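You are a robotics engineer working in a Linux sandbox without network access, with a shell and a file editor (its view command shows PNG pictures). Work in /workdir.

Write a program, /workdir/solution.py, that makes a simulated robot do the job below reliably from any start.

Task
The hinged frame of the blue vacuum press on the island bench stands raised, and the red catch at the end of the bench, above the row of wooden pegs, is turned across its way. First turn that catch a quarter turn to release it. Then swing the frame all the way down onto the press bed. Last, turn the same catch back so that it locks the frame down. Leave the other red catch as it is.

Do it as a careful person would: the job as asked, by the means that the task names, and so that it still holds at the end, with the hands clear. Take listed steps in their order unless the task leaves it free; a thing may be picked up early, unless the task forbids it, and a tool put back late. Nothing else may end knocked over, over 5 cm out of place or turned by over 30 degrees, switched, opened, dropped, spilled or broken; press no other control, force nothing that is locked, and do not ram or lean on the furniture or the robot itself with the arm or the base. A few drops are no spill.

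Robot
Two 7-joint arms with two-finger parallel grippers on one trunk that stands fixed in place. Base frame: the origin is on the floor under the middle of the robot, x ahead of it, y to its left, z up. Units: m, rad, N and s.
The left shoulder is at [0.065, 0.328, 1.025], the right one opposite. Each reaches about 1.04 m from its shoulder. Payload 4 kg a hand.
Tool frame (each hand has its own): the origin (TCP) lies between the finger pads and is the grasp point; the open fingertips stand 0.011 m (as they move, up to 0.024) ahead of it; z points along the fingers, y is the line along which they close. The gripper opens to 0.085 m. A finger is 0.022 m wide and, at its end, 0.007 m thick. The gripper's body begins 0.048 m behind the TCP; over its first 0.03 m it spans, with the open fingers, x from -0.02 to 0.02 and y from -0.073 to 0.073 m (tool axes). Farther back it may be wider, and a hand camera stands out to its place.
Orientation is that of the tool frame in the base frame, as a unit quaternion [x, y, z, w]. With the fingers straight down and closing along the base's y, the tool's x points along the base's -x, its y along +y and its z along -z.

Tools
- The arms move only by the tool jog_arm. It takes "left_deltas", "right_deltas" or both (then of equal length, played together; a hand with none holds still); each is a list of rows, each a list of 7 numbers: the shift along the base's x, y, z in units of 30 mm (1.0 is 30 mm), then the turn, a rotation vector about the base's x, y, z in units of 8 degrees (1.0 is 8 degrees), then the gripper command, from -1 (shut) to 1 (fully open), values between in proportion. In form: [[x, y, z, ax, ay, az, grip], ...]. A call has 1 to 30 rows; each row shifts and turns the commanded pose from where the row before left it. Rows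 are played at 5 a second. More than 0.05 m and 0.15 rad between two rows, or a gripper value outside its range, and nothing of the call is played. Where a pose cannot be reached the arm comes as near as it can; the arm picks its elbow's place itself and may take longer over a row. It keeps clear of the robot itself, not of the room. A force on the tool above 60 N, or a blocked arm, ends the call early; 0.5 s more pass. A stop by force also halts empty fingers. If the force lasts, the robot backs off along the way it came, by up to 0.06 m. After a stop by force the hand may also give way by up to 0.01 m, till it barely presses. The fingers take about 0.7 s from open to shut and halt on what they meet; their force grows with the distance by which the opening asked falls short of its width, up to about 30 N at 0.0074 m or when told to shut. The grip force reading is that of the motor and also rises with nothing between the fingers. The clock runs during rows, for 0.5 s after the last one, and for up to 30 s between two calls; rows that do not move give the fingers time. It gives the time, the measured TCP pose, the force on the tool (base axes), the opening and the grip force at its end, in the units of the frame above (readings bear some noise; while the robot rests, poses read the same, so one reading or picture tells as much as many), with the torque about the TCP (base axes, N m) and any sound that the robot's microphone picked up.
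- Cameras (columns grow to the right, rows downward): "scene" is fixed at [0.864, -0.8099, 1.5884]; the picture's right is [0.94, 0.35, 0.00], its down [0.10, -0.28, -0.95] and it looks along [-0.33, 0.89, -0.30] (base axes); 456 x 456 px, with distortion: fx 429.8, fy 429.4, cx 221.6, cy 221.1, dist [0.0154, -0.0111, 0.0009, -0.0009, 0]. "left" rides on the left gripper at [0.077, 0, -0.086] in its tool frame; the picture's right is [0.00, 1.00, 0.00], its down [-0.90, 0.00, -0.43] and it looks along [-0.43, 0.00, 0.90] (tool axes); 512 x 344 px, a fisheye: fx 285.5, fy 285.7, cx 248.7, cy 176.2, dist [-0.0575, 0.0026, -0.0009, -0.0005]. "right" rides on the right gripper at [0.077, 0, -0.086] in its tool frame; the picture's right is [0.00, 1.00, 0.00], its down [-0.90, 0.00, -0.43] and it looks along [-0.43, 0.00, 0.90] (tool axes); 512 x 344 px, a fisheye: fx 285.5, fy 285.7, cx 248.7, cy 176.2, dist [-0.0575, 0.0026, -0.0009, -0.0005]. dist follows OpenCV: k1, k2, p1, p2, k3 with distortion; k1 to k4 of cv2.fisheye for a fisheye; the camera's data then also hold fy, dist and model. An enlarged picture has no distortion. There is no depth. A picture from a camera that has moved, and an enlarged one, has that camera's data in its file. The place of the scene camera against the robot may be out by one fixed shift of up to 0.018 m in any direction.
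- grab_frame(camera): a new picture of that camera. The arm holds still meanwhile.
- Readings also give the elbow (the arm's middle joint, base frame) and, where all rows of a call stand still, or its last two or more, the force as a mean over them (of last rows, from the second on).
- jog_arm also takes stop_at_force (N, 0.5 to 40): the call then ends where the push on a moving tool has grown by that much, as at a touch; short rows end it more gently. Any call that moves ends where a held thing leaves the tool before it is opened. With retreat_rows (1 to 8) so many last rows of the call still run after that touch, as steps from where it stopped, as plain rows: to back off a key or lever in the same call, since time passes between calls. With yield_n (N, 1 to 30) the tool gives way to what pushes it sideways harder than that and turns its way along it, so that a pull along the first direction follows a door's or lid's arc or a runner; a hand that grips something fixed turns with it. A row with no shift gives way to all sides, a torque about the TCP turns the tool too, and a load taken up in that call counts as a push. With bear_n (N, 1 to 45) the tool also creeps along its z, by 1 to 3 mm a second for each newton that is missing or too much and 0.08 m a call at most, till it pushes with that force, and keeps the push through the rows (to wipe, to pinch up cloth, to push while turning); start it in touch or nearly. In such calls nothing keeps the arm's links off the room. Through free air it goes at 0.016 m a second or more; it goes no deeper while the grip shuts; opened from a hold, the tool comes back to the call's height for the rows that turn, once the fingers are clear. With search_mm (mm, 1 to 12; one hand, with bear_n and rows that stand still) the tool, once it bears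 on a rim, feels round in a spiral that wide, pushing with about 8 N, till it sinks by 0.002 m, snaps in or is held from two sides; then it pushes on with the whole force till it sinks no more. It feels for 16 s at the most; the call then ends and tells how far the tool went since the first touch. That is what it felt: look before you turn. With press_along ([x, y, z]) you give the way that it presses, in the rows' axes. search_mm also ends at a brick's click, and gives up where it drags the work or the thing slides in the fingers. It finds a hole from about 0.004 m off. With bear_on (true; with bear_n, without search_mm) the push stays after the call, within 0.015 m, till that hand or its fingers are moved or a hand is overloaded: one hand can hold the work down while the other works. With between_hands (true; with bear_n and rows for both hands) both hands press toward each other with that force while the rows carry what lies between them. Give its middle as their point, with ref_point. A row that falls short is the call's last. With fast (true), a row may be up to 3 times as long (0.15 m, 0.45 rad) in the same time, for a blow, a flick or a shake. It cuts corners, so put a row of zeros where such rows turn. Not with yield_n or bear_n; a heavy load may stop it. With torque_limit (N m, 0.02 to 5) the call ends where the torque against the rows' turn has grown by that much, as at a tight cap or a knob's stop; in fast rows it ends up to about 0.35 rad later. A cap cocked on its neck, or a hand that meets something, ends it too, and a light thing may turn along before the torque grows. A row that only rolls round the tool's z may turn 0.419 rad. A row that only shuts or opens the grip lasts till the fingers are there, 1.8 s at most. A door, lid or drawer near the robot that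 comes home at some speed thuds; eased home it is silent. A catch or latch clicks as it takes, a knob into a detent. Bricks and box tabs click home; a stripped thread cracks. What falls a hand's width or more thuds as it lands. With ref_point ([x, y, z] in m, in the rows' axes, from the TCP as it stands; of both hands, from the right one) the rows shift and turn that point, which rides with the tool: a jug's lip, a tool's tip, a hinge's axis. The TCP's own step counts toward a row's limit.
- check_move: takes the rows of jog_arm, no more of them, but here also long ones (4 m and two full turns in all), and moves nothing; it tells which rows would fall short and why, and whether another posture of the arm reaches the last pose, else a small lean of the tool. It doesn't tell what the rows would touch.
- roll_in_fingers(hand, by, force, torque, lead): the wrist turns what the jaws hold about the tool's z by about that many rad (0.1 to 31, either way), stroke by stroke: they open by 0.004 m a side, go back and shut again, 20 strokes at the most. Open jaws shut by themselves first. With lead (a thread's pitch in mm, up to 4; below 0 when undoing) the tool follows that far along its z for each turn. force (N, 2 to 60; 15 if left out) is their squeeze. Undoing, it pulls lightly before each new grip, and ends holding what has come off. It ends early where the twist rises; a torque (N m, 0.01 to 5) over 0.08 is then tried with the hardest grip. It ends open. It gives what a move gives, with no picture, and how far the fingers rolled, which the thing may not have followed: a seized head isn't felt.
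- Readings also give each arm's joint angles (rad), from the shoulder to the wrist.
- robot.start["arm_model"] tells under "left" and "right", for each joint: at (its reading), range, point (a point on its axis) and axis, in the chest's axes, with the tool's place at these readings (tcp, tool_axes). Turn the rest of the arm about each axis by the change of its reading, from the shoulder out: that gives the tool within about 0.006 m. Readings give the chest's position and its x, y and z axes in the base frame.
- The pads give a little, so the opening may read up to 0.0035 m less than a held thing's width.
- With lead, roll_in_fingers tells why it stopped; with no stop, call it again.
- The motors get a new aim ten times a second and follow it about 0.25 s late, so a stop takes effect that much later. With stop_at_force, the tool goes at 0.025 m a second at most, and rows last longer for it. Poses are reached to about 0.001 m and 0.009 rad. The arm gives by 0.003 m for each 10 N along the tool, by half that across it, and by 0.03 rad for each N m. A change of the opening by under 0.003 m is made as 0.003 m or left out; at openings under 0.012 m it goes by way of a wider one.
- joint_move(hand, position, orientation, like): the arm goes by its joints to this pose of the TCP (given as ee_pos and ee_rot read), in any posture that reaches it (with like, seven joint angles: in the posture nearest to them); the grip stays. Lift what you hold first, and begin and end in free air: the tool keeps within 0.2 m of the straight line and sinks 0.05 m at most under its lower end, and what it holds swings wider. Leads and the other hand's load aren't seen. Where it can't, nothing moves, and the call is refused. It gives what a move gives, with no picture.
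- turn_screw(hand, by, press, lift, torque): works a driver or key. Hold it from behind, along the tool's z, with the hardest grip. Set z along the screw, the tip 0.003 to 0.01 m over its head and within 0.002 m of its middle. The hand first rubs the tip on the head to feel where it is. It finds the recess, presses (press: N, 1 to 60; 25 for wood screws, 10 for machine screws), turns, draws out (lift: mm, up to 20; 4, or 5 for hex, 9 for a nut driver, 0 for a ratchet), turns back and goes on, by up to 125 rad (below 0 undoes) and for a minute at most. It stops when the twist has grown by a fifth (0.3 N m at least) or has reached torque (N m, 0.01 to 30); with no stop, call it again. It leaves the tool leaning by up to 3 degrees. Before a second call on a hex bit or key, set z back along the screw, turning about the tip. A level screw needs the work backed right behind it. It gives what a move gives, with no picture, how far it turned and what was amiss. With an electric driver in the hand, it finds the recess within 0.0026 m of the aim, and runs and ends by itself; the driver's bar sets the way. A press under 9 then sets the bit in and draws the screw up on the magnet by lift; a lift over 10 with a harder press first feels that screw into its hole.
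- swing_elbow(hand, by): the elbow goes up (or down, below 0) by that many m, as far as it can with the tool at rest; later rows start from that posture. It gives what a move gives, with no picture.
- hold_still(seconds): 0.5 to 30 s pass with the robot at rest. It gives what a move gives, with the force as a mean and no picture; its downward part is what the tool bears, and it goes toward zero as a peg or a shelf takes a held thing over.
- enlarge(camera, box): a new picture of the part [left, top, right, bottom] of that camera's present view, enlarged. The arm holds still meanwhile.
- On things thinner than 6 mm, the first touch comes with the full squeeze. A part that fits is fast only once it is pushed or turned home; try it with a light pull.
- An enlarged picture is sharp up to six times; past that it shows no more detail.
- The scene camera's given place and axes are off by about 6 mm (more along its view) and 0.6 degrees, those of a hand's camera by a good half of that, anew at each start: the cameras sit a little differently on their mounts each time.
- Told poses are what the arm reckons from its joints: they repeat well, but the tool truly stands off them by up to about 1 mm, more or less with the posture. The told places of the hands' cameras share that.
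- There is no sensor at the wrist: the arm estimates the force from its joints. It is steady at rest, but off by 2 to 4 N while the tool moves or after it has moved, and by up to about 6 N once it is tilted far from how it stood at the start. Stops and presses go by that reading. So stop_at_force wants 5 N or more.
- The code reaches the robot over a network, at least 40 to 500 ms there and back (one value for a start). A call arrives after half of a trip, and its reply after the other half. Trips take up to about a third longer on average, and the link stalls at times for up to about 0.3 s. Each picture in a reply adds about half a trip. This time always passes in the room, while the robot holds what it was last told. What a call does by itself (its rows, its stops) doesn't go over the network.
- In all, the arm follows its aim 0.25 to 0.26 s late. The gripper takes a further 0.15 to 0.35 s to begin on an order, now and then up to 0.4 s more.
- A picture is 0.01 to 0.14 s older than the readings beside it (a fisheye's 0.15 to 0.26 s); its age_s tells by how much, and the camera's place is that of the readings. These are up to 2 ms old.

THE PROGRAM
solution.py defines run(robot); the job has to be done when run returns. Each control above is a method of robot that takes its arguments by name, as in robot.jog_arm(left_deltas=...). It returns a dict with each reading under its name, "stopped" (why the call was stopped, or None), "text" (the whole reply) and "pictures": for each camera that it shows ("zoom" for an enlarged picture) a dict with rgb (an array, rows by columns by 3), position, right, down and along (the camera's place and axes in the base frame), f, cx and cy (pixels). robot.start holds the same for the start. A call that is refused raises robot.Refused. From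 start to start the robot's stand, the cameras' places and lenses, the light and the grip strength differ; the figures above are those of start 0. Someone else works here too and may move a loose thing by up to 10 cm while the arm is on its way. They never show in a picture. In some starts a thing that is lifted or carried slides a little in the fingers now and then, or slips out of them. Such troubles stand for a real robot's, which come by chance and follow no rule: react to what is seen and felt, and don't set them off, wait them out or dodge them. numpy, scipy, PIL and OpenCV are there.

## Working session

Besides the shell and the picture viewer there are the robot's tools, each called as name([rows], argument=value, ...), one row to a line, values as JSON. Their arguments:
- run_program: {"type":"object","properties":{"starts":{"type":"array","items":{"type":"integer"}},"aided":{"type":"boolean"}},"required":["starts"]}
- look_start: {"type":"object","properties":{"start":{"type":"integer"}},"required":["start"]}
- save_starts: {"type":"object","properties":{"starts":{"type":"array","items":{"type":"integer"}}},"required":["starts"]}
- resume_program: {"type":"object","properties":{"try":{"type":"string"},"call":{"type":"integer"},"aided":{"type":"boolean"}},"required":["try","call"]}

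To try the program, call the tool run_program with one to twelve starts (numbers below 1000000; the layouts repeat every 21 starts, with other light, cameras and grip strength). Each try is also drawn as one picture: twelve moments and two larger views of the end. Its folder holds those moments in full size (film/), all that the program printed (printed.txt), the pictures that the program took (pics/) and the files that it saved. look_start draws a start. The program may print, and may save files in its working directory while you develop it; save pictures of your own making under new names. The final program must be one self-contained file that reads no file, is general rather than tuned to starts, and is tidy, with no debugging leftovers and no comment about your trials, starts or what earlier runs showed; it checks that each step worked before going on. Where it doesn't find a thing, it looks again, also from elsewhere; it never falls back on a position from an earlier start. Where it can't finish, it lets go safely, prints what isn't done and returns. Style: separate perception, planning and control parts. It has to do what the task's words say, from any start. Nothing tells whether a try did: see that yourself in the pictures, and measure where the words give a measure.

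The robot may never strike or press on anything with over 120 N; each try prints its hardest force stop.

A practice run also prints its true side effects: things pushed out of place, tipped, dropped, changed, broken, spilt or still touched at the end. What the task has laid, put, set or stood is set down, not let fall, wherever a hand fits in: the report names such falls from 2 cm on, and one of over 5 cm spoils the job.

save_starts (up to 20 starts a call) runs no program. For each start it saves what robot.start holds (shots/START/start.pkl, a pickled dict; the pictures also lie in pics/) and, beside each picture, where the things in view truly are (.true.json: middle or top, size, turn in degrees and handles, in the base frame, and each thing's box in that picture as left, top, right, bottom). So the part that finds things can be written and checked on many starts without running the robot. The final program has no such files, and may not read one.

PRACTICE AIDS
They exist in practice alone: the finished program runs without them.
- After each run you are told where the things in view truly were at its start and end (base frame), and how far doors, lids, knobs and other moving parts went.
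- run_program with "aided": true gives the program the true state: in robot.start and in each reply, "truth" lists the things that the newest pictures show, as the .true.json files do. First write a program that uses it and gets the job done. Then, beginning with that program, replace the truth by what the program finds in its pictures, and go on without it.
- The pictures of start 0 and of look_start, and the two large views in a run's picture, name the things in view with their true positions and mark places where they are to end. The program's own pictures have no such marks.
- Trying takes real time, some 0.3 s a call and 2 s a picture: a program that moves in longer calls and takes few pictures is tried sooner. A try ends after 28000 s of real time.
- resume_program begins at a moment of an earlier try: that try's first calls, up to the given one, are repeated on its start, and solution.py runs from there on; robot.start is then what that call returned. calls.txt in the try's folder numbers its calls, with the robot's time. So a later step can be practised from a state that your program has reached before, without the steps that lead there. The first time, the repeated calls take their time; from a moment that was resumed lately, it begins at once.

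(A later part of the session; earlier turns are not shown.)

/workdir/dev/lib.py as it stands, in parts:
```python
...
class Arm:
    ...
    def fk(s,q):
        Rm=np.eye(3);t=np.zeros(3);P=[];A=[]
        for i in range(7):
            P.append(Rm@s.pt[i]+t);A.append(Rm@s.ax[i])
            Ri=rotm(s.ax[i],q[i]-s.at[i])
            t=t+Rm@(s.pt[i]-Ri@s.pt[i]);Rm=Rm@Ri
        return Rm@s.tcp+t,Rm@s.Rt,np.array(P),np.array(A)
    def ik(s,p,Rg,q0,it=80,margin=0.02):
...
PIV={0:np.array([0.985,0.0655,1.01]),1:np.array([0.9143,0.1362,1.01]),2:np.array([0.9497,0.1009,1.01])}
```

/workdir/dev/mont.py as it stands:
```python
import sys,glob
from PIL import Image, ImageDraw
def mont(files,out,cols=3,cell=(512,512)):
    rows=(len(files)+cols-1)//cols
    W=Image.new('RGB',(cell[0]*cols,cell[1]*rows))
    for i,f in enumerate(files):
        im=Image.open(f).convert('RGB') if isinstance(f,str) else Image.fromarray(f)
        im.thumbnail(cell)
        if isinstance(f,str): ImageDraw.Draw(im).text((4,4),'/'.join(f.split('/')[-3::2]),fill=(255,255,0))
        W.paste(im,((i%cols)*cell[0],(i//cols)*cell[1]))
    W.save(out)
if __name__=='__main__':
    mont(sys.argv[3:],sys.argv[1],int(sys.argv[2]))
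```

```bash
cd /workdir; cat > solution.py <<'EOF'
import numpy as np, pickle
from scipy.spatial.transform import Rotation as R
UP=np.array([0,0,1.])
def unit(a): a=np.asarray(a,float); return a/np.linalg.norm(a)
def tool(z,y):
    z=unit(z);y=np.array(y,float);y=unit(y-z*(y@z))
    return np.c_[np.cross(y,z),y,z]
def run(robot):
    S={'r':robot.start};grip={'left':1,'right':1};LOG=[]
    tr={t['name']:t for t in robot.start['truth']}
    P=np.array(tr['press frame']['pivot']);K=np.array(tr['left press catch']['pivot'])
    X=unit([-1,-1,0]);Y=np.cross(UP,X)
    def pose(h): return np.array(S['r'][h+'_ee_pos']),R.from_quat(S['r'][h+'_ee_rot']).as_matrix()
    def show(h,tag):
        r=S['r'];print(tag,h,r['t'],r['stopped'],r[h+'_ee_pos'],'F',r[h+'_force'],'T',r[h+'_torque'],'o',r[h+'_opening'],'q',r[h+'_joint angles'],[(k,v) for k,v in r.items() if 'reach' in k or 'sound' in k])
    def rows(h,way,step,turn):
        p,M=pose(h);out=[]
        for p1,M1 in way:
            w=R.from_matrix(M1@M.T).as_rotvec();n=int(max(1,np.ceil(np.linalg.norm(p1-p)/step),np.ceil(np.linalg.norm(w)/turn)))
            out+=[[*((p1-p)/n/0.03),*(np.degrees(w)/n/8),grip[h]]]*n;p,M=p1,M1
        return out
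    def go(h,way,tag='',step=0.025,turn=0.1,**kw):
        rr=rows(h,way,step,turn)
        for i in range(0,len(rr),30):
            S['r']=robot.jog_arm(**{h+'_deltas':rr[i:i+30]},**kw);show(h,tag)
            if S['r']['stopped']: break
    def jaw(h,w):
        grip[h]=float(np.clip(w/0.0425-1,-1,1));S['r']=robot.jog_arm(**{h+'_deltas':[[0]*6+[grip[h]]]*2});show(h,'jaw')
    def look(tag,*cams):
        S['r']=robot.hold_still(seconds=0.5);pics={}
        for c in cams:
            g=robot.grab_frame(camera=c);pics[c]=g['pictures'][c]
            for t in g['truth']: tr[t['name']]=t
        LOG.append((tag,pics,dict(tr)))
    for h,s in(('left',1),('right',-1)):
        a=np.radians(-35*s);t=np.radians(25);z=np.array([np.cos(a)*np.cos(t),np.sin(a)*np.cos(t),-np.sin(t)])
        S['r']=robot.joint_move(hand=h,position=[0.36,0.3*s,1.3],orientation=list(R.from_matrix(tool(z,np.cross(z,UP))).as_quat()),like=[0.2,-0.6,0.3,1.9,-0.4,1.0,0.7]);show(h,'ready')
    look('survey','left','right','scene')
    def catch(a,up):
        a=np.radians(a);return K+UP*(0.032+up),tool(-UP,X*np.cos(a)-Y*np.sin(a))
    def dn(th):
        t=np.radians(th);return X*np.cos(t)+UP*np.sin(t),-X*np.sin(t)+UP*np.cos(t)
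    def rail(th,out=0):
        d,n=dn(th);z=Y*np.cos(0.25)-d*np.sin(0.25);return P+d*0.33+n*0.01-Y*0.256-z*out,tool(z,n)
    def bar(th,out=0):
        d,n=dn(th);z=-dn(th+8)[0];return P+d*0.438+n*0.055-z*(0.008+out),tool(z,np.cross(z,Y))
    c=robot.check_move(left_deltas=rows('left',[catch(90,0.07),catch(0,0.07),catch(0,0),catch(90,0)],9,9));print(c)
    c=robot.check_move(left_deltas=rows('left',[catch(90,0.07),catch(90,0.3),catch(0,0.07)],9,9));print(c)
    jaw('left',0.05)
    go('left',[catch(90,0.07)],'hover');look('hover90','left')
    go('left',[catch(0,0.07)],'hover');look('hover0','left')
    go('left',[catch(0,0)],'down',stop_at_force=10);jaw('left',0)
    p=pose('left')[0];go('left',[(p,catch(90.5,0)[1])],'turn',turn=0.06,torque_limit=1.0);jaw('left',0.05)
    go('left',[catch(90,0.07)],'up');look('released','left')
    jaw('left',0.085)
    go('left',[rail(60,0.09)],'prerail');look('prerail','left','right','scene')
    go('left',[rail(60)],'in',stop_at_force=10);jaw('left',0)
    go('left',[rail(t) for t in np.linspace(60,30,26)[1:]],'arc',stop_at_force=25);jaw('left',0.07)
    go('left',[rail(30,0.06),catch(90,0.10)[:1]+(tool(-UP,-Y),)][:1],'out')
    p,M=catch(90,0.10);go('left',[(p-Y*0.12,M)],'aside')
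    go('right',[bar(30,0.10)],'prebar');jaw('right',0.028);look('prebar','left','right','scene')
    go('right',[bar(30)],'in',stop_at_force=10);jaw('right',0)
    go('right',[bar(t) for t in np.linspace(30,3,28)[1:]],'arc',stop_at_force=25)
    go('right',[bar(t) for t in np.linspace(3,-1.5,24)[1:]],'home',stop_at_force=15);jaw('right',0.028)
    go('right',[bar(0,0.08),(bar(0,0.14)[0]+UP*0.12,bar(20)[1])],'out')
    jaw('left',0.05);go('left',[catch(90,0.07)],'hover');look('closed','left','right','scene')
    go('left',[catch(90,0)],'down',stop_at_force=10);jaw('left',0)
    p=pose('left')[0];go('left',[(p,catch(-0.5,0)[1])],'turn',turn=0.06,torque_limit=1.0);jaw('left',0.05)
    go('left',[catch(0,0.07)],'up');look('locked','left','right','scene')
    pickle.dump(LOG,open('log.pkl','wb'))
EOF
```

```text
(no output)
```

run_program(starts=[0,1,2], aided=true)

```text
start 0: the program ran to its end; ended at 123 s after 61 calls; force stops 0; side effects: none; picture: runs/008_start0/film.png
truly, at the start (base frame, m): left press catch middle [0.515, -0.02, 1.05], turned to 0.0 degrees (shut 0.0, open 90.0); press frame middle [0.914, -0.006, 1.211], turned to 60.0 degrees (shut 0.0, open 80.0); vacuum pump switch middle [0.576, -0.174, 0.943], turned to -0.0 degrees (shut 0.0, open 50.0)
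truly, at the end (base frame, m): left press catch middle [0.515, -0.02, 1.05], turned to 0.1 degrees (shut 0.0, open 90.0); press frame middle [0.914, -0.006, 1.211], turned to 60.0 degrees (shut 0.0, open 80.0); vacuum pump switch middle [0.576, -0.174, 0.943], turned to -0.0 degrees (shut 0.0, open 50.0); press vent valve middle [0.806, -0.455, 0.95], turned to -0.0 degrees (shut 0.0, open 90.0); right press catch middle [0.899, -0.413, 1.05], turned to 90.0 degrees (shut 0.0, open 90.0)
truly, parts that move: left press catch turns from 0 (shut) to 90 (open) degrees: 0 at the start, 0 to 90 on the way, 0.1 at the end; press frame turns from 0 (shut) to 80 (open) degrees: 60 at the start, 60 to 60 on the way, 60 at the end; vacuum pump switch turns from 0 (shut) to 50 (open) degrees: -0 at the start, -0 to -0 on the way, -0 at the end; cauls drawer slides from 0 (shut) to 238 (open) mm: 0 at the start, 0 to 0 on the way, 0 at the end; right press catch turns from 0 (shut) to 90 (open) degrees: 90 at the start, 90 to 90 on the way, 90 at the end; press vent valve turns from 0 (shut) to 90 (open) degrees: -0 at the start, -0 to -0 on the way, -0 at the end
0.21, -0.11] o 0.0699 q [-0.658, 0.991, -1.936, 2.25, 2.393, 1.093, 2.571] []
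aside left 69.8 None [0.4285, 0.0694, 1.1732] F [-0.3, 0.5, 1.3] T [-0.01, 0.17, -0.17] o 0.0699 q [0.04, 0.59, -1.299, 1.002, 0.607, 1.899, 1.285] []
prebar right 73.6 None [0.6768, -0.2436, 1.3436] F [2.0, 0.5, 0.4] T [0.05, 0.1, 0.16] o 0.0852 q [0.115, 0.424, 0.656, 0.787, -1.089, 1.545, -0.576] []
jaw right 75.5 None [0.6763, -0.2426, 1.3438] F [2.0, 1.0, 0.5] T [0.03, 0.12, 0.12] o 0.0279 q [0.119, 0.422, 0.656, 0.792, -1.089, 1.541, -0.574] []
in right 81.9 None [0.7318, -0.1871, 1.2815] F [2.6, 0.6, -0.4] T [-0.02, 0.1, 0.21] o 0.0279 q [0.246, 0.511, 0.665, 0.869, -1.093, 1.356, -0.546] []
jaw right 83.5 None [0.7317, -0.1872, 1.2816] F [2.6, 0.6, -0.3] T [-0.02, 0.09, 0.21] o 0.0 q [0.246, 0.511, 0.665, 0.869, -1.093, 1.356, -0.546] []
arc right 92.6 None [0.6727, -0.2479, 1.0893] F [1.7, -0.3, 1.2] T [0.08, -0.21, 0.35] o 0.0 q [0.003, 0.559, 0.466, 1.909, -1.878, 1.344, 0.798] []
home right 97.8 None [0.6691, -0.249, 1.0553] F [2.9, 1.2, 1.2] T [0.03, -0.16, 0.31] o 0.0 q [-0.049, 0.675, 0.417, 1.97, -1.984, 1.478, 0.972] []
jaw right 99.5 None [0.6691, -0.249, 1.0552] F [3.4, 0.1, 0.3] T [0.21, -0.25, 0.48] o 0.0279 q [-0.051, 0.681, 0.414, 1.972, -1.991, 1.487, 0.983] []
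out right 102.1 None [0.571, -0.348, 1.2057] F [1.5, 0.8, 1.0] T [-0.04, 0.06, 0.16] o 0.0279 q [-0.084, 0.206, 0.623, 1.67, -1.223, 1.401, 0.206] []
jaw left 103.5 None [0.4285, 0.0691, 1.1732] F [-1.2, 0.9, 0.4] T [-0.11, -0.14, -0.17] o 0.0501 q [0.042, 0.59, -1.299, 1.0, 0.607, 1.899, 1.288] []
hover left 105.2 None [0.5113, -0.0165, 1.1415] F [-0.3, 0.7, 0.6] T [-0.07, 0.12, -0.06] o 0.0501 q [0.424, 0.833, -1.101, 0.501, 0.817, 2.012, 1.435] []
down left 110.5 None [0.5106, -0.0161, 1.0715] F [1.1, 0.7, 0.0] T [-0.14, 0.34, -0.1] o 0.0501 q [0.29, 0.855, -1.161, 0.822, 0.792, 1.805, 1.312] []
jaw left 112.3 None [0.5102, -0.0157, 1.0717] F [-1.0, 1.9, -0.2] T [-0.12, 0.25, 0.15] o 0.01 q [0.29, 0.855, -1.159, 0.82, 0.791, 1.806, 1.309] []
turn left 118.4 None [0.5109, -0.0157, 1.0717] F [-1.9, 1.9, 1.6] T [0.36, 0.22, -0.12] o 0.01 q [0.344, 0.771, -0.876, 0.831, 0.576, 1.726, -0.169] []
jaw left 120.0 None [0.5112, -0.0166, 1.0716] F [-1.2, -0.5, -0.2] T [-0.02, -0.05, 0.02] o 0.0497 q [0.346, 0.775, -0.874, 0.827, 0.578, 1.728, -0.169] []
up left 121.2 None [0.5111, -0.0156, 1.1424] F [-1.0, 1.4, -1.4] T [-0.22, -0.16, -0.03] o 0.0497 q [0.457, 0.782, -0.829, 0.511, 0.599, 1.965, -0.075] []

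start 1: the program ran to its end; ended at 114 s after 61 calls; force stops 0; side effects: none; picture: runs/008_start1/film.png
truly, at the start (base frame, m): left press catch middle [0.445, 0.05, 1.05], turned to 0.0 degrees (shut 0.0, open 90.0); press frame middle [0.843, 0.065, 1.211], turned to 60.0 degrees (shut 0.0, open 80.0); vacuum pump switch middle [0.505, -0.103, 0.943], turned to -0.0 degrees (shut 0.0, open 50.0); press vent valve middle [0.735, -0.385, 0.95], turned to -0.0 degrees (shut 0.0, open 90.0)
truly, at the end (base frame, m): left press catch middle [0.445, 0.05, 1.05], turned to -0.0 degrees (shut 0.0, open 90.0); press frame middle [0.843, 0.065, 1.211], turned to 60.0 degrees (shut 0.0, open 80.0); vacuum pump switch middle [0.505, -0.103, 0.943], turned to -0.0 degrees (shut 0.0, open 50.0); press vent valve middle [0.735, -0.385, 0.95], turned to -0.0 degrees (shut 0.0, open 90.0); right press catch middle [0.828, -0.343, 1.05], turned to 90.0 degrees (shut 0.0, open 90.0)
truly, parts that move: left press catch turns from 0 (shut) to 90 (open) degrees: 0 at the start, 0 to 90 on the way, -0 at the end; press frame turns from 0 (shut) to 80 (open) degrees: 60 at the start, 60 to 60 on the way, 60 at the end; vacuum pump switch turns from 0 (shut) to 50 (open) degrees: -0 at the start, -0 to -0 on the way, -0 at the end; press vent valve turns from 0 (shut) to 90 (open) degrees: -0 at the start, -0 to -0 on the way, -0 at the end; cauls drawer slides from 0 (shut) to 238 (open) mm: 0 at the start, 0 to 0 on the way, 0 at the end; right press catch turns from 0 (shut) to 90 (open) degrees: 90 at the start, 90 to 90 on the way, 90 at the end
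, -0.1, 2.2] T [-0.29, 0.13, 0.0] o 0.0852 q [0.213, 0.173, 0.333, 1.096, -0.738, 1.279, -0.702] []
jaw right 68.4 None [0.6047, -0.1722, 1.3429] F [0.4, -1.0, 3.0] T [-0.19, 0.22, 0.09] o 0.0279 q [0.208, 0.175, 0.333, 1.094, -0.745, 1.285, -0.689] []
in right 74.5 None [0.6606, -0.1166, 1.2813] F [1.1, -1.8, 1.5] T [-0.02, 0.17, 0.4] o 0.0279 q [0.284, 0.288, 0.288, 1.15, -0.75, 1.08, -0.682] []
jaw right 75.9 None [0.6606, -0.1167, 1.2816] F [1.8, -2.2, 1.5] T [0.0, 0.23, 0.49] o 0.0 q [0.281, 0.284, 0.286, 1.159, -0.756, 1.073, -0.675] []
arc right 84.9 None [0.6014, -0.177, 1.0892] F [2.6, -2.6, 0.8] T [-0.09, 0.07, 0.66] o 0.0 q [-0.047, 0.394, 0.183, 2.18, -1.988, 1.159, 1.011] []
home right 90.1 None [0.5976, -0.1798, 1.0556] F [2.6, -3.0, 2.0] T [-0.29, 0.26, 0.81] o 0.0 q [-0.082, 0.546, 0.169, 2.248, -2.086, 1.353, 1.216] []
jaw right 91.5 None [0.5976, -0.1798, 1.0556] F [2.5, -3.2, 2.4] T [-0.33, 0.3, 0.82] o 0.0279 q [-0.082, 0.546, 0.169, 2.248, -2.086, 1.353, 1.216] []
out right 94.1 None [0.501, -0.2779, 1.2058] F [-0.2, -3.2, 0.1] T [0.1, 0.03, 0.18] o 0.0279 q [-0.208, -0.049, 0.298, 1.92, -1.138, 1.18, 0.147] []
jaw left 95.5 None [0.3545, 0.1406, 1.173] F [-2.0, -1.6, 0.0] T [0.11, -0.25, 0.08] o 0.0497 q [2.576, -0.419, 1.443, 1.388, 0.429, 1.785, 1.311] []
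hover left 97.2 None [0.4347, 0.0611, 1.1441] F [-2.1, 0.5, 1.7] T [0.04, -0.35, 0.02] o 0.0497 q [3.063, -0.672, 1.646, 1.131, 0.707, 1.862, 1.204] [('left hand out of reach, approached as far as the arm can', 'row 5 (row 5: joint 1 at its end (1 is at the shoulder); short by 0.009 m and 0.0 rad)')]
down left 102.2 None [0.44, 0.0559, 1.072] F [-2.1, -0.6, 2.4] T [0.17, -0.24, 0.11] o 0.0497 q [3.026, -0.742, 1.66, 1.325, 0.744, 1.695, 1.131] []
jaw left 104.0 None [0.4407, 0.0549, 1.0723] F [0.0, -1.9, 2.1] T [0.14, -0.13, 0.1] o 0.01 q [3.025, -0.742, 1.66, 1.325, 0.745, 1.691, 1.131] []
turn left 109.9 None [0.4391, 0.0549, 1.0717] F [-3.9, -2.0, 1.1] T [0.11, -0.06, 0.04] o 0.01 q [3.054, -0.62, 1.883, 1.328, 0.583, 1.592, -0.305] []
jaw left 111.5 None [0.44, 0.0559, 1.0721] F [-2.8, -1.1, 1.1] T [0.11, -0.49, 0.11] o 0.0497 q [3.053, -0.62, 1.885, 1.326, 0.581, 1.592, -0.312] []
up left 112.7 None [0.4407, 0.0549, 1.1133] F [-1.8, 0.0, -1.1] T [-0.01, -0.4, 0.08] o 0.0497 q [3.063, -0.709, 1.658, 1.199, 0.73, 1.796, -0.403] [('left hand out of reach, approached as far as the arm can', 'row 2 (row 2: joint 1 at its end (1 is at the shoulder); short by 0.005 m and 0.0 rad)')]

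start 2: the program ran to its end; ended at 137 s after 61 calls; force stops 0; side effects: none; picture: runs/008_start2/film.png
truly, at the start (base frame, m): left press catch middle [0.48, 0.015, 1.05], turned to 0.0 degrees (shut 0.0, open 90.0); press frame middle [0.878, 0.03, 1.211], turned to 60.0 degrees (shut 0.0, open 80.0); vacuum pump switch middle [0.541, -0.138, 0.943], turned to -0.0 degrees (shut 0.0, open 50.0); press vent valve middle [0.77, -0.42, 0.95], turned to -0.0 degrees (shut 0.0, open 90.0)
truly, at the end (base frame, m): left press catch middle [0.48, 0.015, 1.05], turned to -0.0 degrees (shut 0.0, open 90.0); press frame middle [0.878, 0.03, 1.211], turned to 60.0 degrees (shut 0.0, open 80.0); vacuum pump switch middle [0.541, -0.138, 0.943], turned to -0.0 degrees (shut 0.0, open 50.0); press vent valve middle [0.77, -0.42, 0.95], turned to -0.0 degrees (shut 0.0, open 90.0); right press catch middle [0.864, -0.378, 1.05], turned to 90.0 degrees (shut 0.0, open 90.0)
truly, parts that move: left press catch turns from 0 (shut) to 90 (open) degrees: 0 at the start, 0 to 90 on the way, -0 at the end; press frame turns from 0 (shut) to 80 (open) degrees: 60 at the start, 60 to 60 on the way, 60 at the end; vacuum pump switch turns from 0 (shut) to 50 (open) degrees: -0 at the start, -0 to -0 on the way, -0 at the end; press vent valve turns from 0 (shut) to 90 (open) degrees: -0 at the start, -0 to -0 on the way, -0 at the end; cauls drawer slides from 0 (shut) to 238 (open) mm: 0 at the start, 0 to 0 on the way, 0 at the end; right press catch turns from 0 (shut) to 90 (open) degrees: 90 at the start, 90 to 90 on the way, 90 at the end
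3.5] T [-0.33, -0.29, -0.19] o 0.07 q [-0.789, 1.004, -2.061, 2.351, 2.323, 1.103, 2.585] []
aside left 77.9 None [0.3887, 0.1044, 1.1728] F [0.4, 1.4, 0.2] T [-0.29, 0.07, 0.13] o 0.07 q [-0.175, 0.517, -1.454, 1.187, 0.536, 1.847, 1.25] []
prebar right 81.8 None [0.6417, -0.2089, 1.3433] F [1.8, 0.4, -0.5] T [0.2, 0.16, -0.02] o 0.0853 q [0.197, 0.288, 0.527, 0.969, -0.915, 1.407, -0.606] []
jaw right 83.8 None [0.6413, -0.2085, 1.3434] F [1.2, 0.8, -0.5] T [0.21, 0.09, -0.02] o 0.0275 q [0.199, 0.284, 0.525, 0.976, -0.915, 1.403, -0.6] []
in right 91.4 None [0.6962, -0.1521, 1.2813] F [1.6, 1.0, -1.2] T [0.31, 0.08, 0.07] o 0.0275 q [0.286, 0.386, 0.483, 1.035, -0.915, 1.208, -0.581] []
jaw right 93.0 None [0.6964, -0.1525, 1.2811] F [2.2, 0.9, -1.6] T [0.37, 0.13, 0.04] o 0.0 q [0.283, 0.391, 0.485, 1.021, -0.911, 1.22, -0.593] []
arc right 102.2 None [0.637, -0.212, 1.0899] F [0.2, 0.8, 0.7] T [0.44, 0.3, -0.03] o 0.0 q [0.0, 0.468, 0.349, 2.059, -1.927, 1.248, 0.909] []
home right 107.8 None [0.6345, -0.2148, 1.0553] F [1.2, 1.1, -0.7] T [0.54, 0.21, -0.05] o 0.0 q [-0.058, 0.611, 0.314, 2.105, -2.011, 1.424, 1.082] []
jaw right 109.4 None [0.6345, -0.2147, 1.0552] F [1.1, 1.2, -0.7] T [0.54, 0.21, -0.06] o 0.028 q [-0.058, 0.611, 0.314, 2.105, -2.011, 1.424, 1.082] []
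out right 112.2 None [0.5363, -0.3122, 1.2057] F [1.3, 2.1, -1.1] T [0.4, 0.12, -0.29] o 0.028 q [-0.113, 0.072, 0.482, 1.808, -1.171, 1.274, 0.194] []
jaw left 114.0 None [0.3887, 0.1043, 1.1726] F [-0.9, 1.3, -0.2] T [-0.41, -0.17, 0.04] o 0.05 q [-0.173, 0.518, -1.452, 1.185, 0.536, 1.848, 1.251] []
hover left 116.0 None [0.4754, 0.0197, 1.1417] F [-0.1, 2.0, -0.4] T [-0.4, 0.14, 0.1] o 0.05 q [0.225, 0.744, -1.248, 0.819, 0.752, 1.927, 1.299] []
down left 122.5 None [0.4749, 0.0201, 1.0719] F [-0.8, 1.7, 1.4] T [-0.52, -0.09, 0.11] o 0.05 q [0.117, 0.78, -1.278, 1.082, 0.747, 1.721, 1.218] []
jaw left 124.5 None [0.4751, 0.02, 1.0721] F [-0.6, 0.3, 1.3] T [-0.64, -0.25, 0.35] o 0.01 q [0.115, 0.78, -1.278, 1.08, 0.747, 1.719, 1.216] []
turn left 130.7 None [0.4754, 0.0198, 1.0722] F [-0.3, 0.8, 2.0] T [-0.57, -0.28, -0.06] o 0.01 q [0.215, 0.651, -0.909, 1.075, 0.499, 1.623, -0.197] []
jaw left 132.5 None [0.4755, 0.0198, 1.0723] F [-0.4, 1.2, 2.1] T [-0.34, -0.02, -0.02] o 0.0495 q [0.215, 0.651, -0.908, 1.075, 0.497, 1.621, -0.204] []
up left 134.0 None [0.4742, 0.02, 1.1414] F [0.1, 2.0, 0.4] T [-0.51, 0.01, 0.11] o 0.0495 q [0.283, 0.644, -0.918, 0.834, 0.517, 1.84, -0.154] []
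```

```bash
cd /workdir; head -24 runs/008_start0/printed.txt | cut -c1-700; echo; sed -n 14,24p runs/008_start1/printed.txt | cut -c1-400; python3 dev/mont.py tmp/a.png 3 $(ls runs/008_start1/pics/*.png | sed -n 4,12p)
```

```text
ready left 5.2 None [0.36, 0.3, 1.3004] F [1.7, -0.5, -1.7] T [0.33, -0.14, -0.1] o 0.0852 q [0.4, -0.663, 0.524, 1.923, -0.483, 0.967, 0.89] []
ready right 10.2 None [0.3598, -0.3005, 1.3002] F [3.5, 0.7, -0.7] T [0.11, -0.13, 0.28] o 0.0852 q [0.403, -0.668, 0.525, 1.929, -0.485, 0.96, 0.887] []
{'stopped': None, 'text': 'every row is in reach', 'every row is in reach': '', 'truth': [{'name': 'left press catch', 'centre': [0.515, -0.02, 1.05], 'handles': [[0.511, -0.016, 1.058]], 'moves': 'turns', 'axis': [0.0, 0.0, -1.0], 'pivot': [0.511, -0.016, 1.04], 'now': 0.0, 'shut_open': [0.0, 90.0]}, {'name': 'press frame', 'centre': [0.914, -0.006, 1.211], 'handles': [[0.864, -0.055, 1.417]], 'moves': 'turns', 'axis': [-0.71, 0.71, 0.0], 'pivot': [0.985, 0.066, 1.01], 'now': 60.0, 'shut_open': [0.0, 80.0]}, {'name': 'vacuum pump switch', 'centre': [0.576, -0.174, 0.943], 'handles': [[0.571, -0.178, 0.94]], 'moves': 'turns', 'axis': [-0.71, 0.71, 0.0], 'pivot': [0.587, -0.163, 0.95], 'now':
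{'stopped': None, 'text': 'left hand would fall short: row 2, 3 (row 2: joint 6 at its end (1 is at the shoulder); short by 0.206 m and 0.0 rad; another posture of the arm reaches the last pose)', 'left hand would fall short': 'row 2, 3 (row 2: joint 6 at its end (1 is at the shoulder); short by 0.206 m and 0.0 rad; another posture of the arm reaches the last pose)', 'truth': [{'name': 'left press catch', 'centre': [0.515, -0.02, 1.05], 'handles': [[0.511, -0.016, 1.058]], 'moves': 'turns', 'axis': [0.0, 0.0, -1.0], 'pivot': [0.511, -0.016, 1.04], 'now': 0.0, 'shut_open': [0.0, 90.0]}, {'name': 'press frame', 'centre': [0.914, -0.006, 1.211], 'handles': [[0.864, -0.055, 1.417]], 'moves': 'tu
jaw left 13.9 None [0.36, 0.3002, 1.3003] F [1.9, -0.8, -1.8] T [0.32, -0.13, -0.12] o 0.0504 q [0.405, -0.667, 0.529, 1.93, -0.489, 0.96, 0.894] []
hover left 18.6 None [0.5118, -0.0158, 1.1425] F [0.4, 1.1, -0.5] T [-0.24, 0.06, -0.09] o 0.0504 q [0.803, 0.712, 0.548, 0.543, -0.375, 1.934, 1.848] []
hover left 23.8 None [0.5105, -0.0164, 1.1419] F [-1.9, 1.0, 0.1] T [0.0, -0.08, -0.02] o 0.0504 q [0.871, 0.745, 0.822, 0.541, -0.569, 1.977, 0.335] []
down left 28.7 None [0.5106, -0.0156, 1.0717] F [-0.1, 1.1, 0.6] T [-0.22, 0.11, -0.07] o 0.0504 q [0.974, 0.716, 0.82, 0.871, -0.506, 1.719, 0.412] []
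jaw left 30.3 None [0.5106, -0.0155, 1.072] F [0.1, 0.6, 1.5] T [0.02, 0.27, 0.02] o 0.01 q [0.974, 0.716, 0.82, 0.869, -0.504, 1.719, 0.412] []
turn left 36.4 None [0.5104, -0.0155, 1.072] F [-3.2, -0.3, -0.4] T [-0.03, -0.03, 0.0] o 0.01 q [0.857, 0.67, 0.497, 0.86, -0.3, 1.674, 1.871] []
jaw left 38.0 None [0.5111, -0.0157, 1.072] F [0.2, -0.9, -1.0] T [0.13, 0.0, -0.02] o 0.0497 q [0.855, 0.665, 0.494, 0.869, -0.302, 1.662, 1.883] []
up left 39.3 None [0.5113, -0.0154, 1.1413] F [0.2, 0.5, -0.5] T [-0.16, 0.02, 0.03] o 0.0497 q [0.782, 0.716, 0.469, 0.529, -0.321, 1.939, 1.822] []
jaw left 42.3 None [0.5109, -0.0158, 1.1412] F [0.1, 0.4, -0.3] T [-0.14, 0.01, 0.06] o 0.0852 q [0.782, 0.716, 0.469, 0.529, -0.321, 1.941, 1.822] []
prerail left 51.0 None [0.6234, 0.1901, 1.3194] F [0.9, -0.4, -1.7] T [0.28, -0.16, -0.11] o 0.0852 q [-0.895, 1.066, -2.239, 1.7, 1.574, 0.867, 3.07] []
in left 53.6 None [0.6231, 0.1899, 1.3194] F [1.3, -0.5, -1.6] T [0.3, -0.12, -0.14] o 0.0852 q [-0.897, 1.065, -2.238, 1.702, 1.576, 0.867, 3.067] [('left hand out of reach, approached as far as the arm can', 'row 1 (row 1: joint 7 at its end (1 is at the shoulder); short by 0.022 m and 0.017 rad)')]
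jaw left 55.7 None [0.623, 0.1899, 1.3195] F [0.9, -0.5, -2.0] T [0.26, -0.19, -0.11] o 0.0 q [-0.897, 1.065, -2.238, 1.702, 1.576, 0.867, 3.067] []
arc left 59.7 stopped in row 4 (left hand): the force on the tool changed by as much as was asked; the commanded pose now lies on the row's line, as far along as the tool got [0.6705, 0.1488, 1.3029] F [-3.6, 2.1, -0.5] T [0.34, 0.0, -0.07] o 0.0 q [-0.757, 1.072, -2.101, 1.632, 1.684, 0.792, 3.053] []
jaw left 62.0 None [0.6705, 0.1485, 1.3029] F [1.2, -0.7, -0.2] T [0.31, -0.03, -0.13] o 0.0699 q [-0.757, 1.07, -2.1, 1.632, 1.686, 0.792, 3.047] []
out left 64.0 None [0.5548, 0.0799, 1.1911] F [-0.2, -1.4, -2.5] T [0.26, -0.21, -0.11] o 0.0699 q [-0.658, 0.991, -1.936, 2.25, 2.393, 1.093, 2.571] []
aside left 69.8 None [0.4285, 0.0694, 1.1732] F [-0.3, 0.5, 1.3] T [-0.01, 0.17, -0.17] o 0.0699 q [0.04, 0.59, -1.299, 1.002, 0.607, 1.899, 1.285] []
prebar right 73.6 None [0.6768, -0.2436, 1.3436] F [2.0, 0.5, 0.4] T [0.05, 0.1, 0.16] o 0.0852 q [0.115, 0.424, 0.656, 0.787, -1.089, 1.545, -0.576] []
jaw right 75.5 None [0.6763, -0.2426, 1.3438] F [2.0, 1.0, 0.5] T [0.03, 0.12, 0.12] o 0.0279 q [0.119, 0.422, 0.656, 0.792, -1.089, 1.541, -0.574] []
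in right 81.9 None [0.7318, -0.1871, 1.2815] F [2.6, 0.6, -0.4] T [-0.02, 0.1, 0.21] o 0.0279 q [0.246, 0.511, 0.665, 0.869, -1.093, 1.356, -0.546] []
jaw right 83.5 None [0.7317, -0.1872, 1.2816] F [2.6, 0.6, -0.3] T [-0.02, 0.09, 0.21] o 0.0 q [0.246, 0.511, 0.665, 0.869, -1.093, 1.356, -0.546] []

prerail left 47.0 None [0.5507, 0.2556, 1.315] F [-3.5, 3.5, 0.6] T [0.02, -0.22, -0.26] o 0.0852 q [2.14, -1.22, 0.531, 1.864, 1.536, 1.223, 3.056] [('left hand out of reach, approached as far as the arm can', 'row 23 (row 23: joint 7 at its end (1 is at the shoulder); short by 0.006 m and 0.052 rad)')]
in left 49.6 None [0.5599, 0.2504, 1.3125] F [-3.2, 3.8, 1.6] T [0.07, -0.08, -0.12] o 0.0852 q [2.157, -1.222, 0.555, 1.857, 1.553, 1.208, 3.054] [('left hand out of reach, approached as far as the arm can', 'row 1 (row 1: joint 7 at its end (1 is at the shoulder); short by 0.011 m and 0.017 rad)')]
jaw left 51.7 None [0.5594, 0.2501, 1.3124] F [-3.0, 2.7, 1.0] T [0.08, -0.14, -0.07] o 0.0 q [2.157, -1.223, 0.555, 1.854, 1.546, 1.208, 3.067] []
arc left 53.3 None [0.5755, 0.2392, 1.3081] F [-3.3, 4.1, -0.7] T [-0.2, -0.43, -0.23] o 0.0 q [2.208, -1.243, 0.581, 1.852, 1.606, 1.201, 3.065] [('left hand out of reach, approached as far as the arm can', 'row 2 (row 2: joint 7 at its end (1 is at the shoulder); short by 0.019 m and 0.017 rad)')]
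jaw left 55.1 None [0.5755, 0.2392, 1.308] F [-3.4, 3.9, -0.6] T [-0.18, -0.42, -0.21] o 0.0709 q [2.208, -1.243, 0.581, 1.852, 1.606, 1.201, 3.063] []
out left 57.1 None [0.4839, 0.1504, 1.1908] F [-2.6, 2.8, 0.5] T [0.21, -0.04, -0.29] o 0.0709 q [2.286, -1.154, 0.761, 2.489, 2.107, 1.302, 2.747] []
aside left 62.9 None [0.3544, 0.1402, 1.1731] F [-1.1, -1.7, 1.1] T [0.43, -0.15, -0.03] o 0.0709 q [2.58, -0.415, 1.445, 1.389, 0.429, 1.785, 1.307] []
prebar right 66.7 None [0.605, -0.1722, 1.3431] F [0.4, -0.1, 2.2] T [-0.29, 0.13, 0.0] o 0.0852 q [0.213, 0.173, 0.333, 1.096, -0.738, 1.279, -0.702] []
jaw right 68.4 None [0.6047, -0.1722, 1.3429] F [0.4, -1.0, 3.0] T [-0.19, 0.22, 0.09] o 0.0279 q [0.208, 0.175, 0.333, 1.094, -0.745, 1.285, -0.689] []
in right 74.5 None [0.6606, -0.1166, 1.2813] F [1.1, -1.8, 1.5] T [-0.02, 0.17, 0.4] o 0.0279 q [0.284, 0.288, 0.288, 1.15, -0.75, 1.08, -0.682] []
jaw right 75.9 None [0.6606, -0.1167, 1.2816] F [1.8, -2.2, 1.5] T [0.0, 0.23, 0.49] o 0.0 q [0.281, 0.284, 0.286, 1.159, -0.756, 1.073, -0.675] []
```

View /workdir/tmp/a.png

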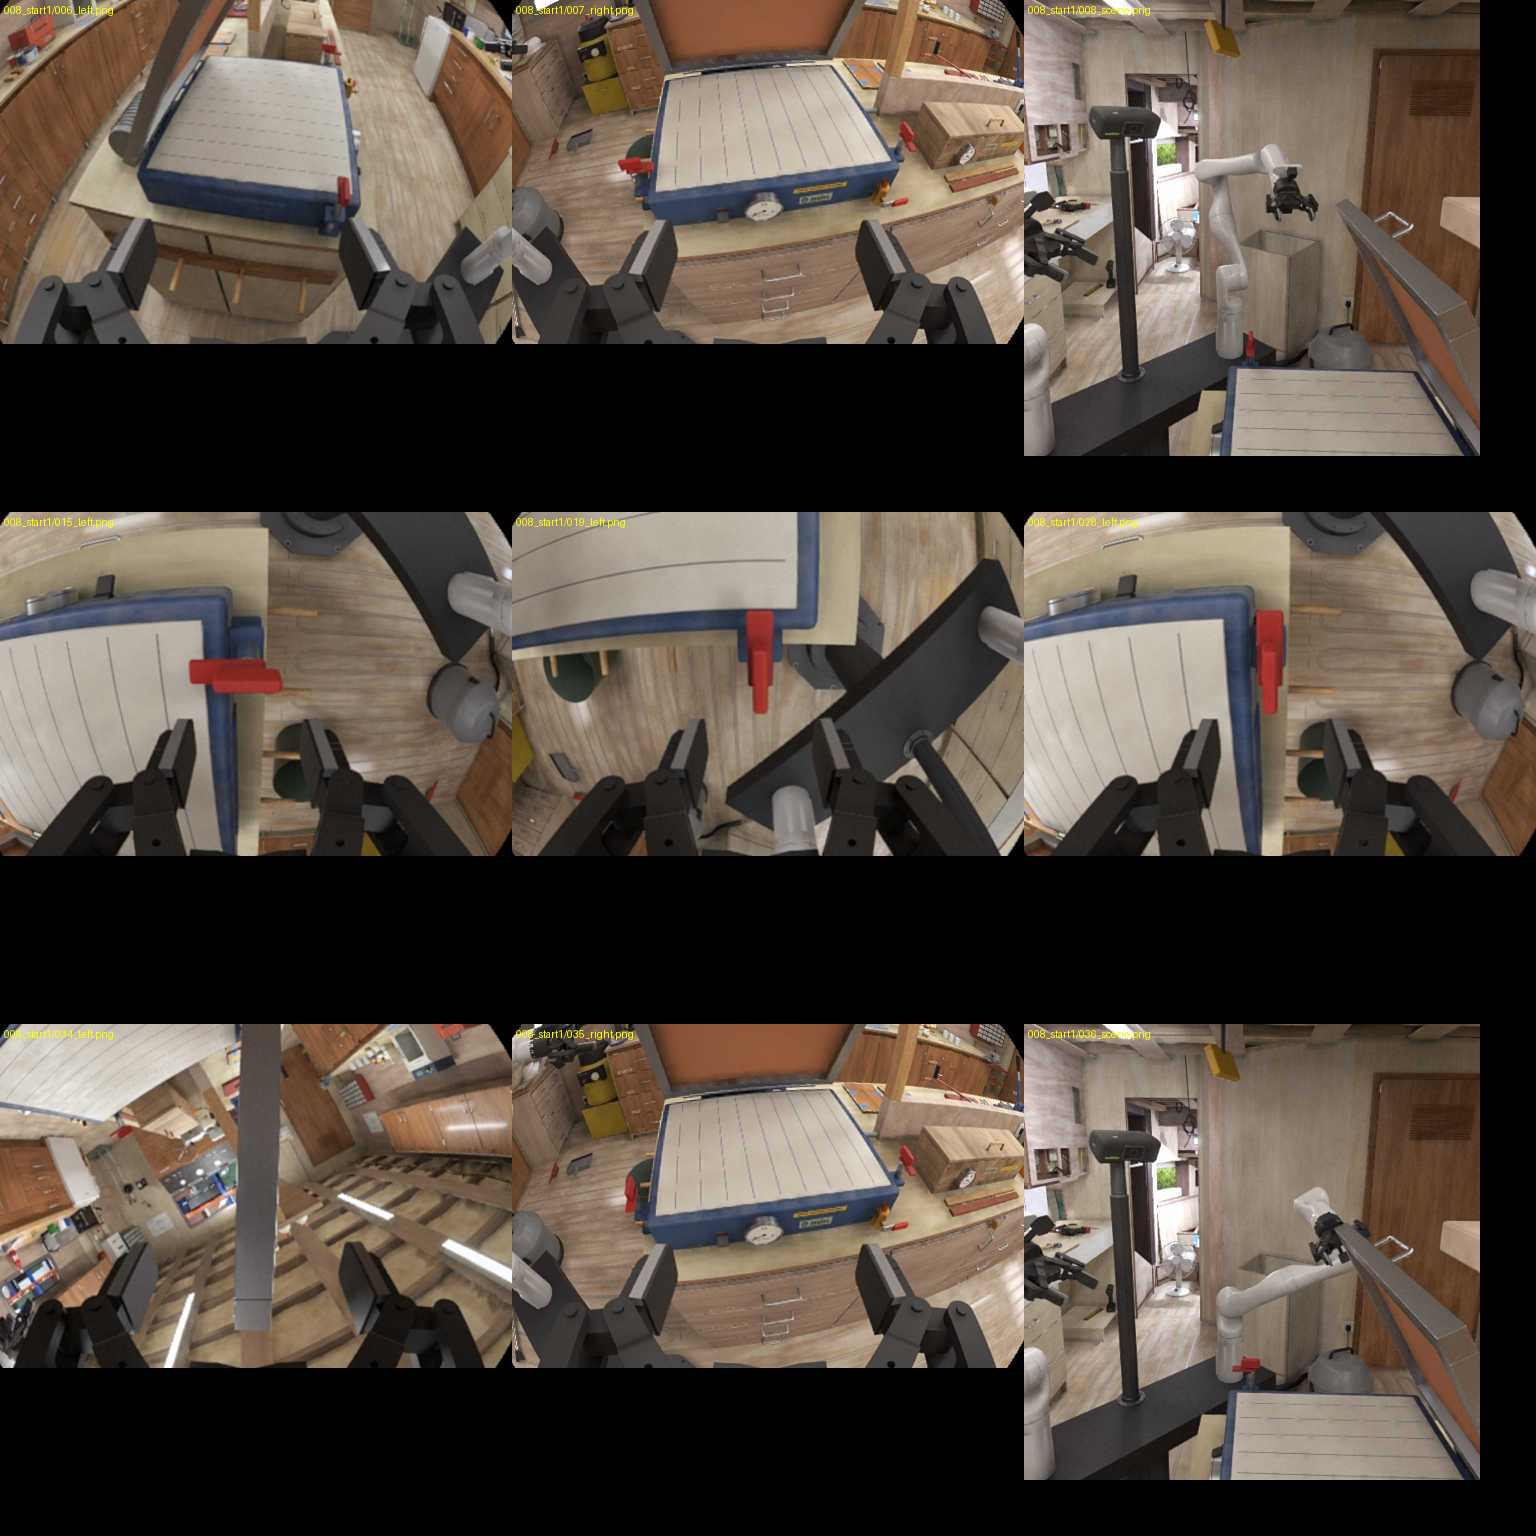

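```bash
cd /workdir/dev; cat > sim.py <<'EOF'
from lib import *
np.set_printoptions(precision=2,suppress=True,linewidth=170)
st=pickle.load(open('../shots/0/start.pkl','rb'))
X=U;Y=-V
def dn(th):
    t=np.radians(th);return X*np.cos(t)+Z*np.sin(t),-X*np.sin(t)+Z*np.cos(t)
def ready(s):
    a=np.radians(-35*s);t=np.radians(25);z=np.array([np.cos(a)*np.cos(t),np.sin(a)*np.cos(t),-np.sin(t)])
    return np.array([0.36,0.3*s,1.3]),tool(z,np.cross(z,Z))
def follow(A,q,way):
    Q=[];p,M,_,_=A.fk(q);E=0
    for p1,M1 in way:
        w=R.from_matrix(M1@M.T).as_rotvec();n=int(max(1,np.linalg.norm(p1-p)/0.02,np.linalg.norm(w)/0.1))
        for k in range(1,n+1):
            q,e=A.ik(p+(p1-p)*k/n,R.from_rotvec(w*k/n).as_matrix()@M,q,margin=0);Q.append(q);E=max(E,e)
        p,M=p1,M1
    Q=np.array(Q);return Q,E,np.minimum(Q-A.rng[:,0],A.rng[:,1]-Q).min(0)
q0=np.array([0.4,-0.663,0.524,1.923,-0.483,0.967,0.89])
A=Arm(st,'left')
for r,psi,th in ((0.33,0.25,30),(0.33,0,30),(0.33,-0.25,30),(0.30,0,30),(0.30,-0.25,30),(0.27,0,30),(0.33,0.5,30),(0.30,-0.4,30),(0.30,-0.25,33)):
    for lay in (0,1):
        P=PIV[lay]
        def rail(t,out=0):
            d,n=dn(t);z=Y*np.cos(psi)-d*np.sin(psi);return P+d*r+n*0.01-Y*0.256-z*out,tool(z,n)
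        Q,E,m=follow(A,q0,[rail(60,0.07)]+[rail(t) for t in np.linspace(60,th,7)]+[rail(th,0.06),ready(1)])
        print(r,psi,th,lay,round(E,4),m,Q[-1],'q6min',Q[:,5].min().round(2))
A=Arm(st,'right')
for th,b in ((30,8),(30,5),(33,5),(35,5),(40,0)):
    for lay in (0,1):
        P=PIV[lay]
        def bar(t,out=0):
            d,n=dn(t);z=-dn(t+b)[0];return P+d*0.438+n*0.055-z*(0.008+out),tool(z,np.cross(z,Y))
        Q,E,m=follow(A,q0,[bar(th,0.08)]+[bar(t) for t in np.linspace(th,0,7)]+[bar(0,0.08),ready(-1)])
        print(th,b,lay,round(E,4),m,Q[-1])
EOF
python3 sim.py
```

```text
0.33 0.25 30 0 0.0002 [2.13 1.49 2.35 0.22 0.33 1.08 2.09] [ 0.52 -0.71  0.53  1.93 -0.36  0.91  0.76] q6min 0.31
0.33 0.25 30 1 0.0002 [2.48 1.53 2.34 0.05 0.46 1.   2.12] [ 0.42 -0.67  0.53  1.93 -0.46  0.95  0.87] q6min 0.53
0.33 0 30 0 0.0002 [2.02 1.51 1.85 0.24 0.68 0.65 2.22] [ 0.48 -0.69  0.53  1.93 -0.4   0.93  0.81] q6min 0.7
0.33 0 30 1 0.0002 [2.02 1.52 1.65 0.06 0.89 0.46 2.2 ] [ 0.44 -0.68  0.53  1.93 -0.45  0.94  0.85] q6min 0.81
0.33 -0.25 30 0 0.0002 [0.56 1.48 0.08 0.37 0.97 0.01 1.35] [ 1.55  0.44  2.97  1.92 -1.19  2.04  1.71] q6min 0.72
0.33 -0.25 30 1 0.0002 [0.89 1.57 0.08 0.2  1.13 0.   1.35] [ 1.54  0.44  2.97  1.92 -1.19  2.04  1.71] q6min 0.9
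0.3 0 30 0 0.0002 [1.92 1.51 1.65 0.27 0.69 0.54 2.21] [ 0.47 -0.69  0.53  1.93 -0.41  0.93  0.82] q6min 0.72
0.3 0 30 1 0.0002 [1.52 1.57 0.08 0.09 0.9  0.   1.35] [ 1.54  0.44  2.97  1.92 -1.19  2.04  1.71] q6min 0.98
0.3 -0.25 30 0 0.0002 [0.59 1.42 0.08 0.42 1.05 0.   1.35] [ 1.54  0.44  2.97  1.92 -1.19  2.04  1.71] q6min 0.73
0.3 -0.25 30 1 0.0002 [0.9  1.5  0.08 0.26 1.2  0.   1.35] [ 1.54  0.44  2.97  1.92 -1.19  2.04  1.71] q6min 0.88
0.27 0 30 0 0.0002 [1.52 1.58 0.08 0.3  0.69 0.   1.35] [ 1.54  0.44  2.97  1.92 -1.19  2.04  1.71] q6min 0.97
0.27 0 30 1 0.0002 [0.87 1.57 0.08 0.14 0.91 0.   1.35] [ 1.54  0.44  2.97  1.92 -1.19  2.04  1.71] q6min 0.74
0.33 0.5 30 0 0.0002 [1.82 1.23 2.53 0.25 2.15 1.04 1.31] [ 1.23 -0.97  0.38  1.92  0.58  1.   -0.2 ] q6min -0.45
0.33 0.5 30 1 0.0002 [2.28 1.52 1.93 0.16 0.   1.08 1.54] [ 0.43 -0.68  0.53  1.93 -0.46  0.95  0.86] q6min 0.12
0.3 -0.4 30 0 0.0002 [0.62 1.27 0.08 0.53 1.32 0.   1.35] [ 1.54  0.44  2.97  1.92 -1.19  2.04  1.71] q6min 0.83
0.3 -0.4 30 1 0.0001 [0.89 1.33 0.97 0.39 1.41 0.56 2.08] [ 0.32 -0.64  0.52  1.93 -0.56  1.    0.97] q6min 0.95
0.3 -0.25 33 0 0.0001 [0.61 1.42 0.08 0.44 1.07 0.   1.35] [ 1.54  0.44  2.97  1.92 -1.19  2.04  1.71] q6min 0.73
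0.3 -0.25 33 1 0.0002 [0.92 1.51 0.08 0.28 1.22 0.   1.35] [ 1.54  0.44  2.97  1.92 -1.19  2.04  1.71] q6min 0.88
30 8 0 0.0002 [2.66 1.57 2.38 0.42 1.11 0.49 1.78] [-0.15 -0.51  0.42  1.93 -0.86  1.24  1.28]
30 8 1 0.0 [2.68 1.6  2.55 0.2  1.   0.64 1.7 ] [-0.33 -0.47  0.35  1.92 -0.94  1.34  1.36]
30 5 0 0.0002 [2.66 1.53 2.33 0.4  1.06 0.4  1.76] [-0.1  -0.52  0.43  1.93 -0.84  1.22  1.25]
30 5 1 0.0 [2.68 1.6  2.55 0.18 0.96 0.53 1.71] [-0.29 -0.48  0.37  1.92 -0.92  1.32  1.34]
33 5 0 0.0001 [2.66 1.54 2.4  0.4  1.07 0.43 1.76] [-0.16 -0.5   0.41  1.93 -0.87  1.25  1.28]
33 5 1 0.0001 [2.68 1.6  2.55 0.18 0.96 0.55 1.69] [-0.34 -0.47  0.35  1.92 -0.94  1.35  1.36]
35 5 0 0.0001 [2.66 1.54 2.44 0.38 1.08 0.41 1.75] [-0.2  -0.5   0.4   1.93 -0.89  1.28  1.3 ]
35 5 1 0.0001 [2.67 1.6  2.56 0.18 0.96 0.57 1.68] [-0.39 -0.46  0.33  1.92 -0.96  1.37  1.38]
40 0 0 0.0125 [1.52 1.21 0.08 0.   0.71 0.   1.35] [ 1.54  0.44  2.97  1.92 -1.19  2.04  1.71]
40 0 1 0.0002 [2.64 1.58 2.56 0.15 0.92 0.44 1.66] [-0.42 -0.46  0.32  1.92 -0.97  1.39  1.39]
```

```bash
cd /workdir; python3 - <<'EOF'
s=open('solution.py').read()
i=s.index("    for h,s in(('left',1),('right',-1)):")
s=s[:i]+'''    def ready(h):
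        s=1 if h=='left' else -1
        a=np.radians(-35*s);t=np.radians(22);z=np.array([np.cos(a)*np.cos(t),np.sin(a)*np.cos(t),-np.sin(t)])
        return np.array([0.36,0.3*s,1.3]),tool(z,np.cross(z,UP))
    def settle(h):
        p,M=ready(h)
        S['r']=robot.joint_move(hand=h,position=list(p),orientation=list(R.from_matrix(M).as_quat()),like=[0.2,-0.6,0.3,1.9,-0.4,1.0,0.7]);show(h,'ready')
    def check(h,way): print('check',robot.check_move(**{h+'_deltas':rows(h,way,9,9)})['text'])
    settle('left');settle('right')
    look('survey','left','right','scene')
    def catch(a,up):
        a=np.radians(a);return K+UP*(0.032+up),tool(-UP,X*np.cos(a)-Y*np.sin(a))
    def dn(th):
        t=np.radians(th);return X*np.cos(t)+UP*np.sin(t),-X*np.sin(t)+UP*np.cos(t)
    def rail(th,out=0):
        d,n=dn(th);z=Y*np.cos(0.1)-d*np.sin(0.1);return P+d*0.33+n*0.01-Y*0.256-z*out,tool(z,n)
    def bar(th,out=0):
        d,n=dn(th);z=-dn(th+10)[0];return P+d*0.438+n*0.055-z*(0.008+out),tool(z,np.cross(z,Y))
    jaw('left',0.05)
    go('left',[catch(90,0.06)],'hover');look('hover90','left')
    go('left',[catch(0,0.06)],'hover');look('hover0','left')
    go('left',[catch(0,0)],'down',stop_at_force=10);jaw('left',0)
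    p=pose('left')[0];go('left',[(p,catch(90.5,0)[1])],'turn',turn=0.06,torque_limit=1.0);jaw('left',0.05)
    go('left',[catch(90,0.06)],'up');look('released','left')
    go('left',[ready('left')],'back',);settle('left')
    jaw('left',0.085)
    check('left',[rail(60,0.07)]+[rail(t) for t in np.linspace(60,32,5)]+[rail(32,0.05),ready('left')])
    check('right',[bar(32,0.08)]+[bar(t) for t in np.linspace(32,0,5)]+[bar(0,0.08),ready('right')])
    go('left',[rail(60,0.07)],'prerail');look('prerail','left','right','scene')
    go('left',[rail(60)],'in',stop_at_force=10);jaw('left',0)
    go('left',[rail(t) for t in np.linspace(60,32,26)[1:]],'arc',stop_at_force=25);jaw('left',0.07)
    go('left',[rail(32,0.05)],'out')
    go('left',[ready('left')],'back',);settle('left')
    look('half','left','right','scene')
    go('right',[bar(32,0.08)],'prebar');jaw('right',0.028);look('prebar','right')
    go('right',[bar(32)],'in',stop_at_force=10);jaw('right',0)
    go('right',[bar(t) for t in np.linspace(32,3,28)[1:]],'arc',stop_at_force=25)
    go('right',[bar(t) for t in np.linspace(3,-1.5,24)[1:]],'home',stop_at_force=15);jaw('right',0.028)
    go('right',[bar(0,0.08)],'out');look('barout','right')
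    go('right',[ready('right')],'back',);settle('right');look('closed','left','right','scene')
    jaw('left',0.05);go('left',[catch(90,0.06)],'hover');look('closed90','left')
    go('left',[catch(90,0)],'down',stop_at_force=10);jaw('left',0)
    p=pose('left')[0];go('left',[(p,catch(-0.5,0)[1])],'turn',turn=0.06,torque_limit=1.0);jaw('left',0.05)
    go('left',[catch(0,0.06)],'up');look('locked','left')
    go('left',[ready('left')],'back',);look('end','left','right','scene')
    pickle.dump(LOG,open('log.pkl','wb'))
'''
open('solution.py','w').write(s)
EOF
cp solution.py dev/aided.py
```

```text
(no output)
```

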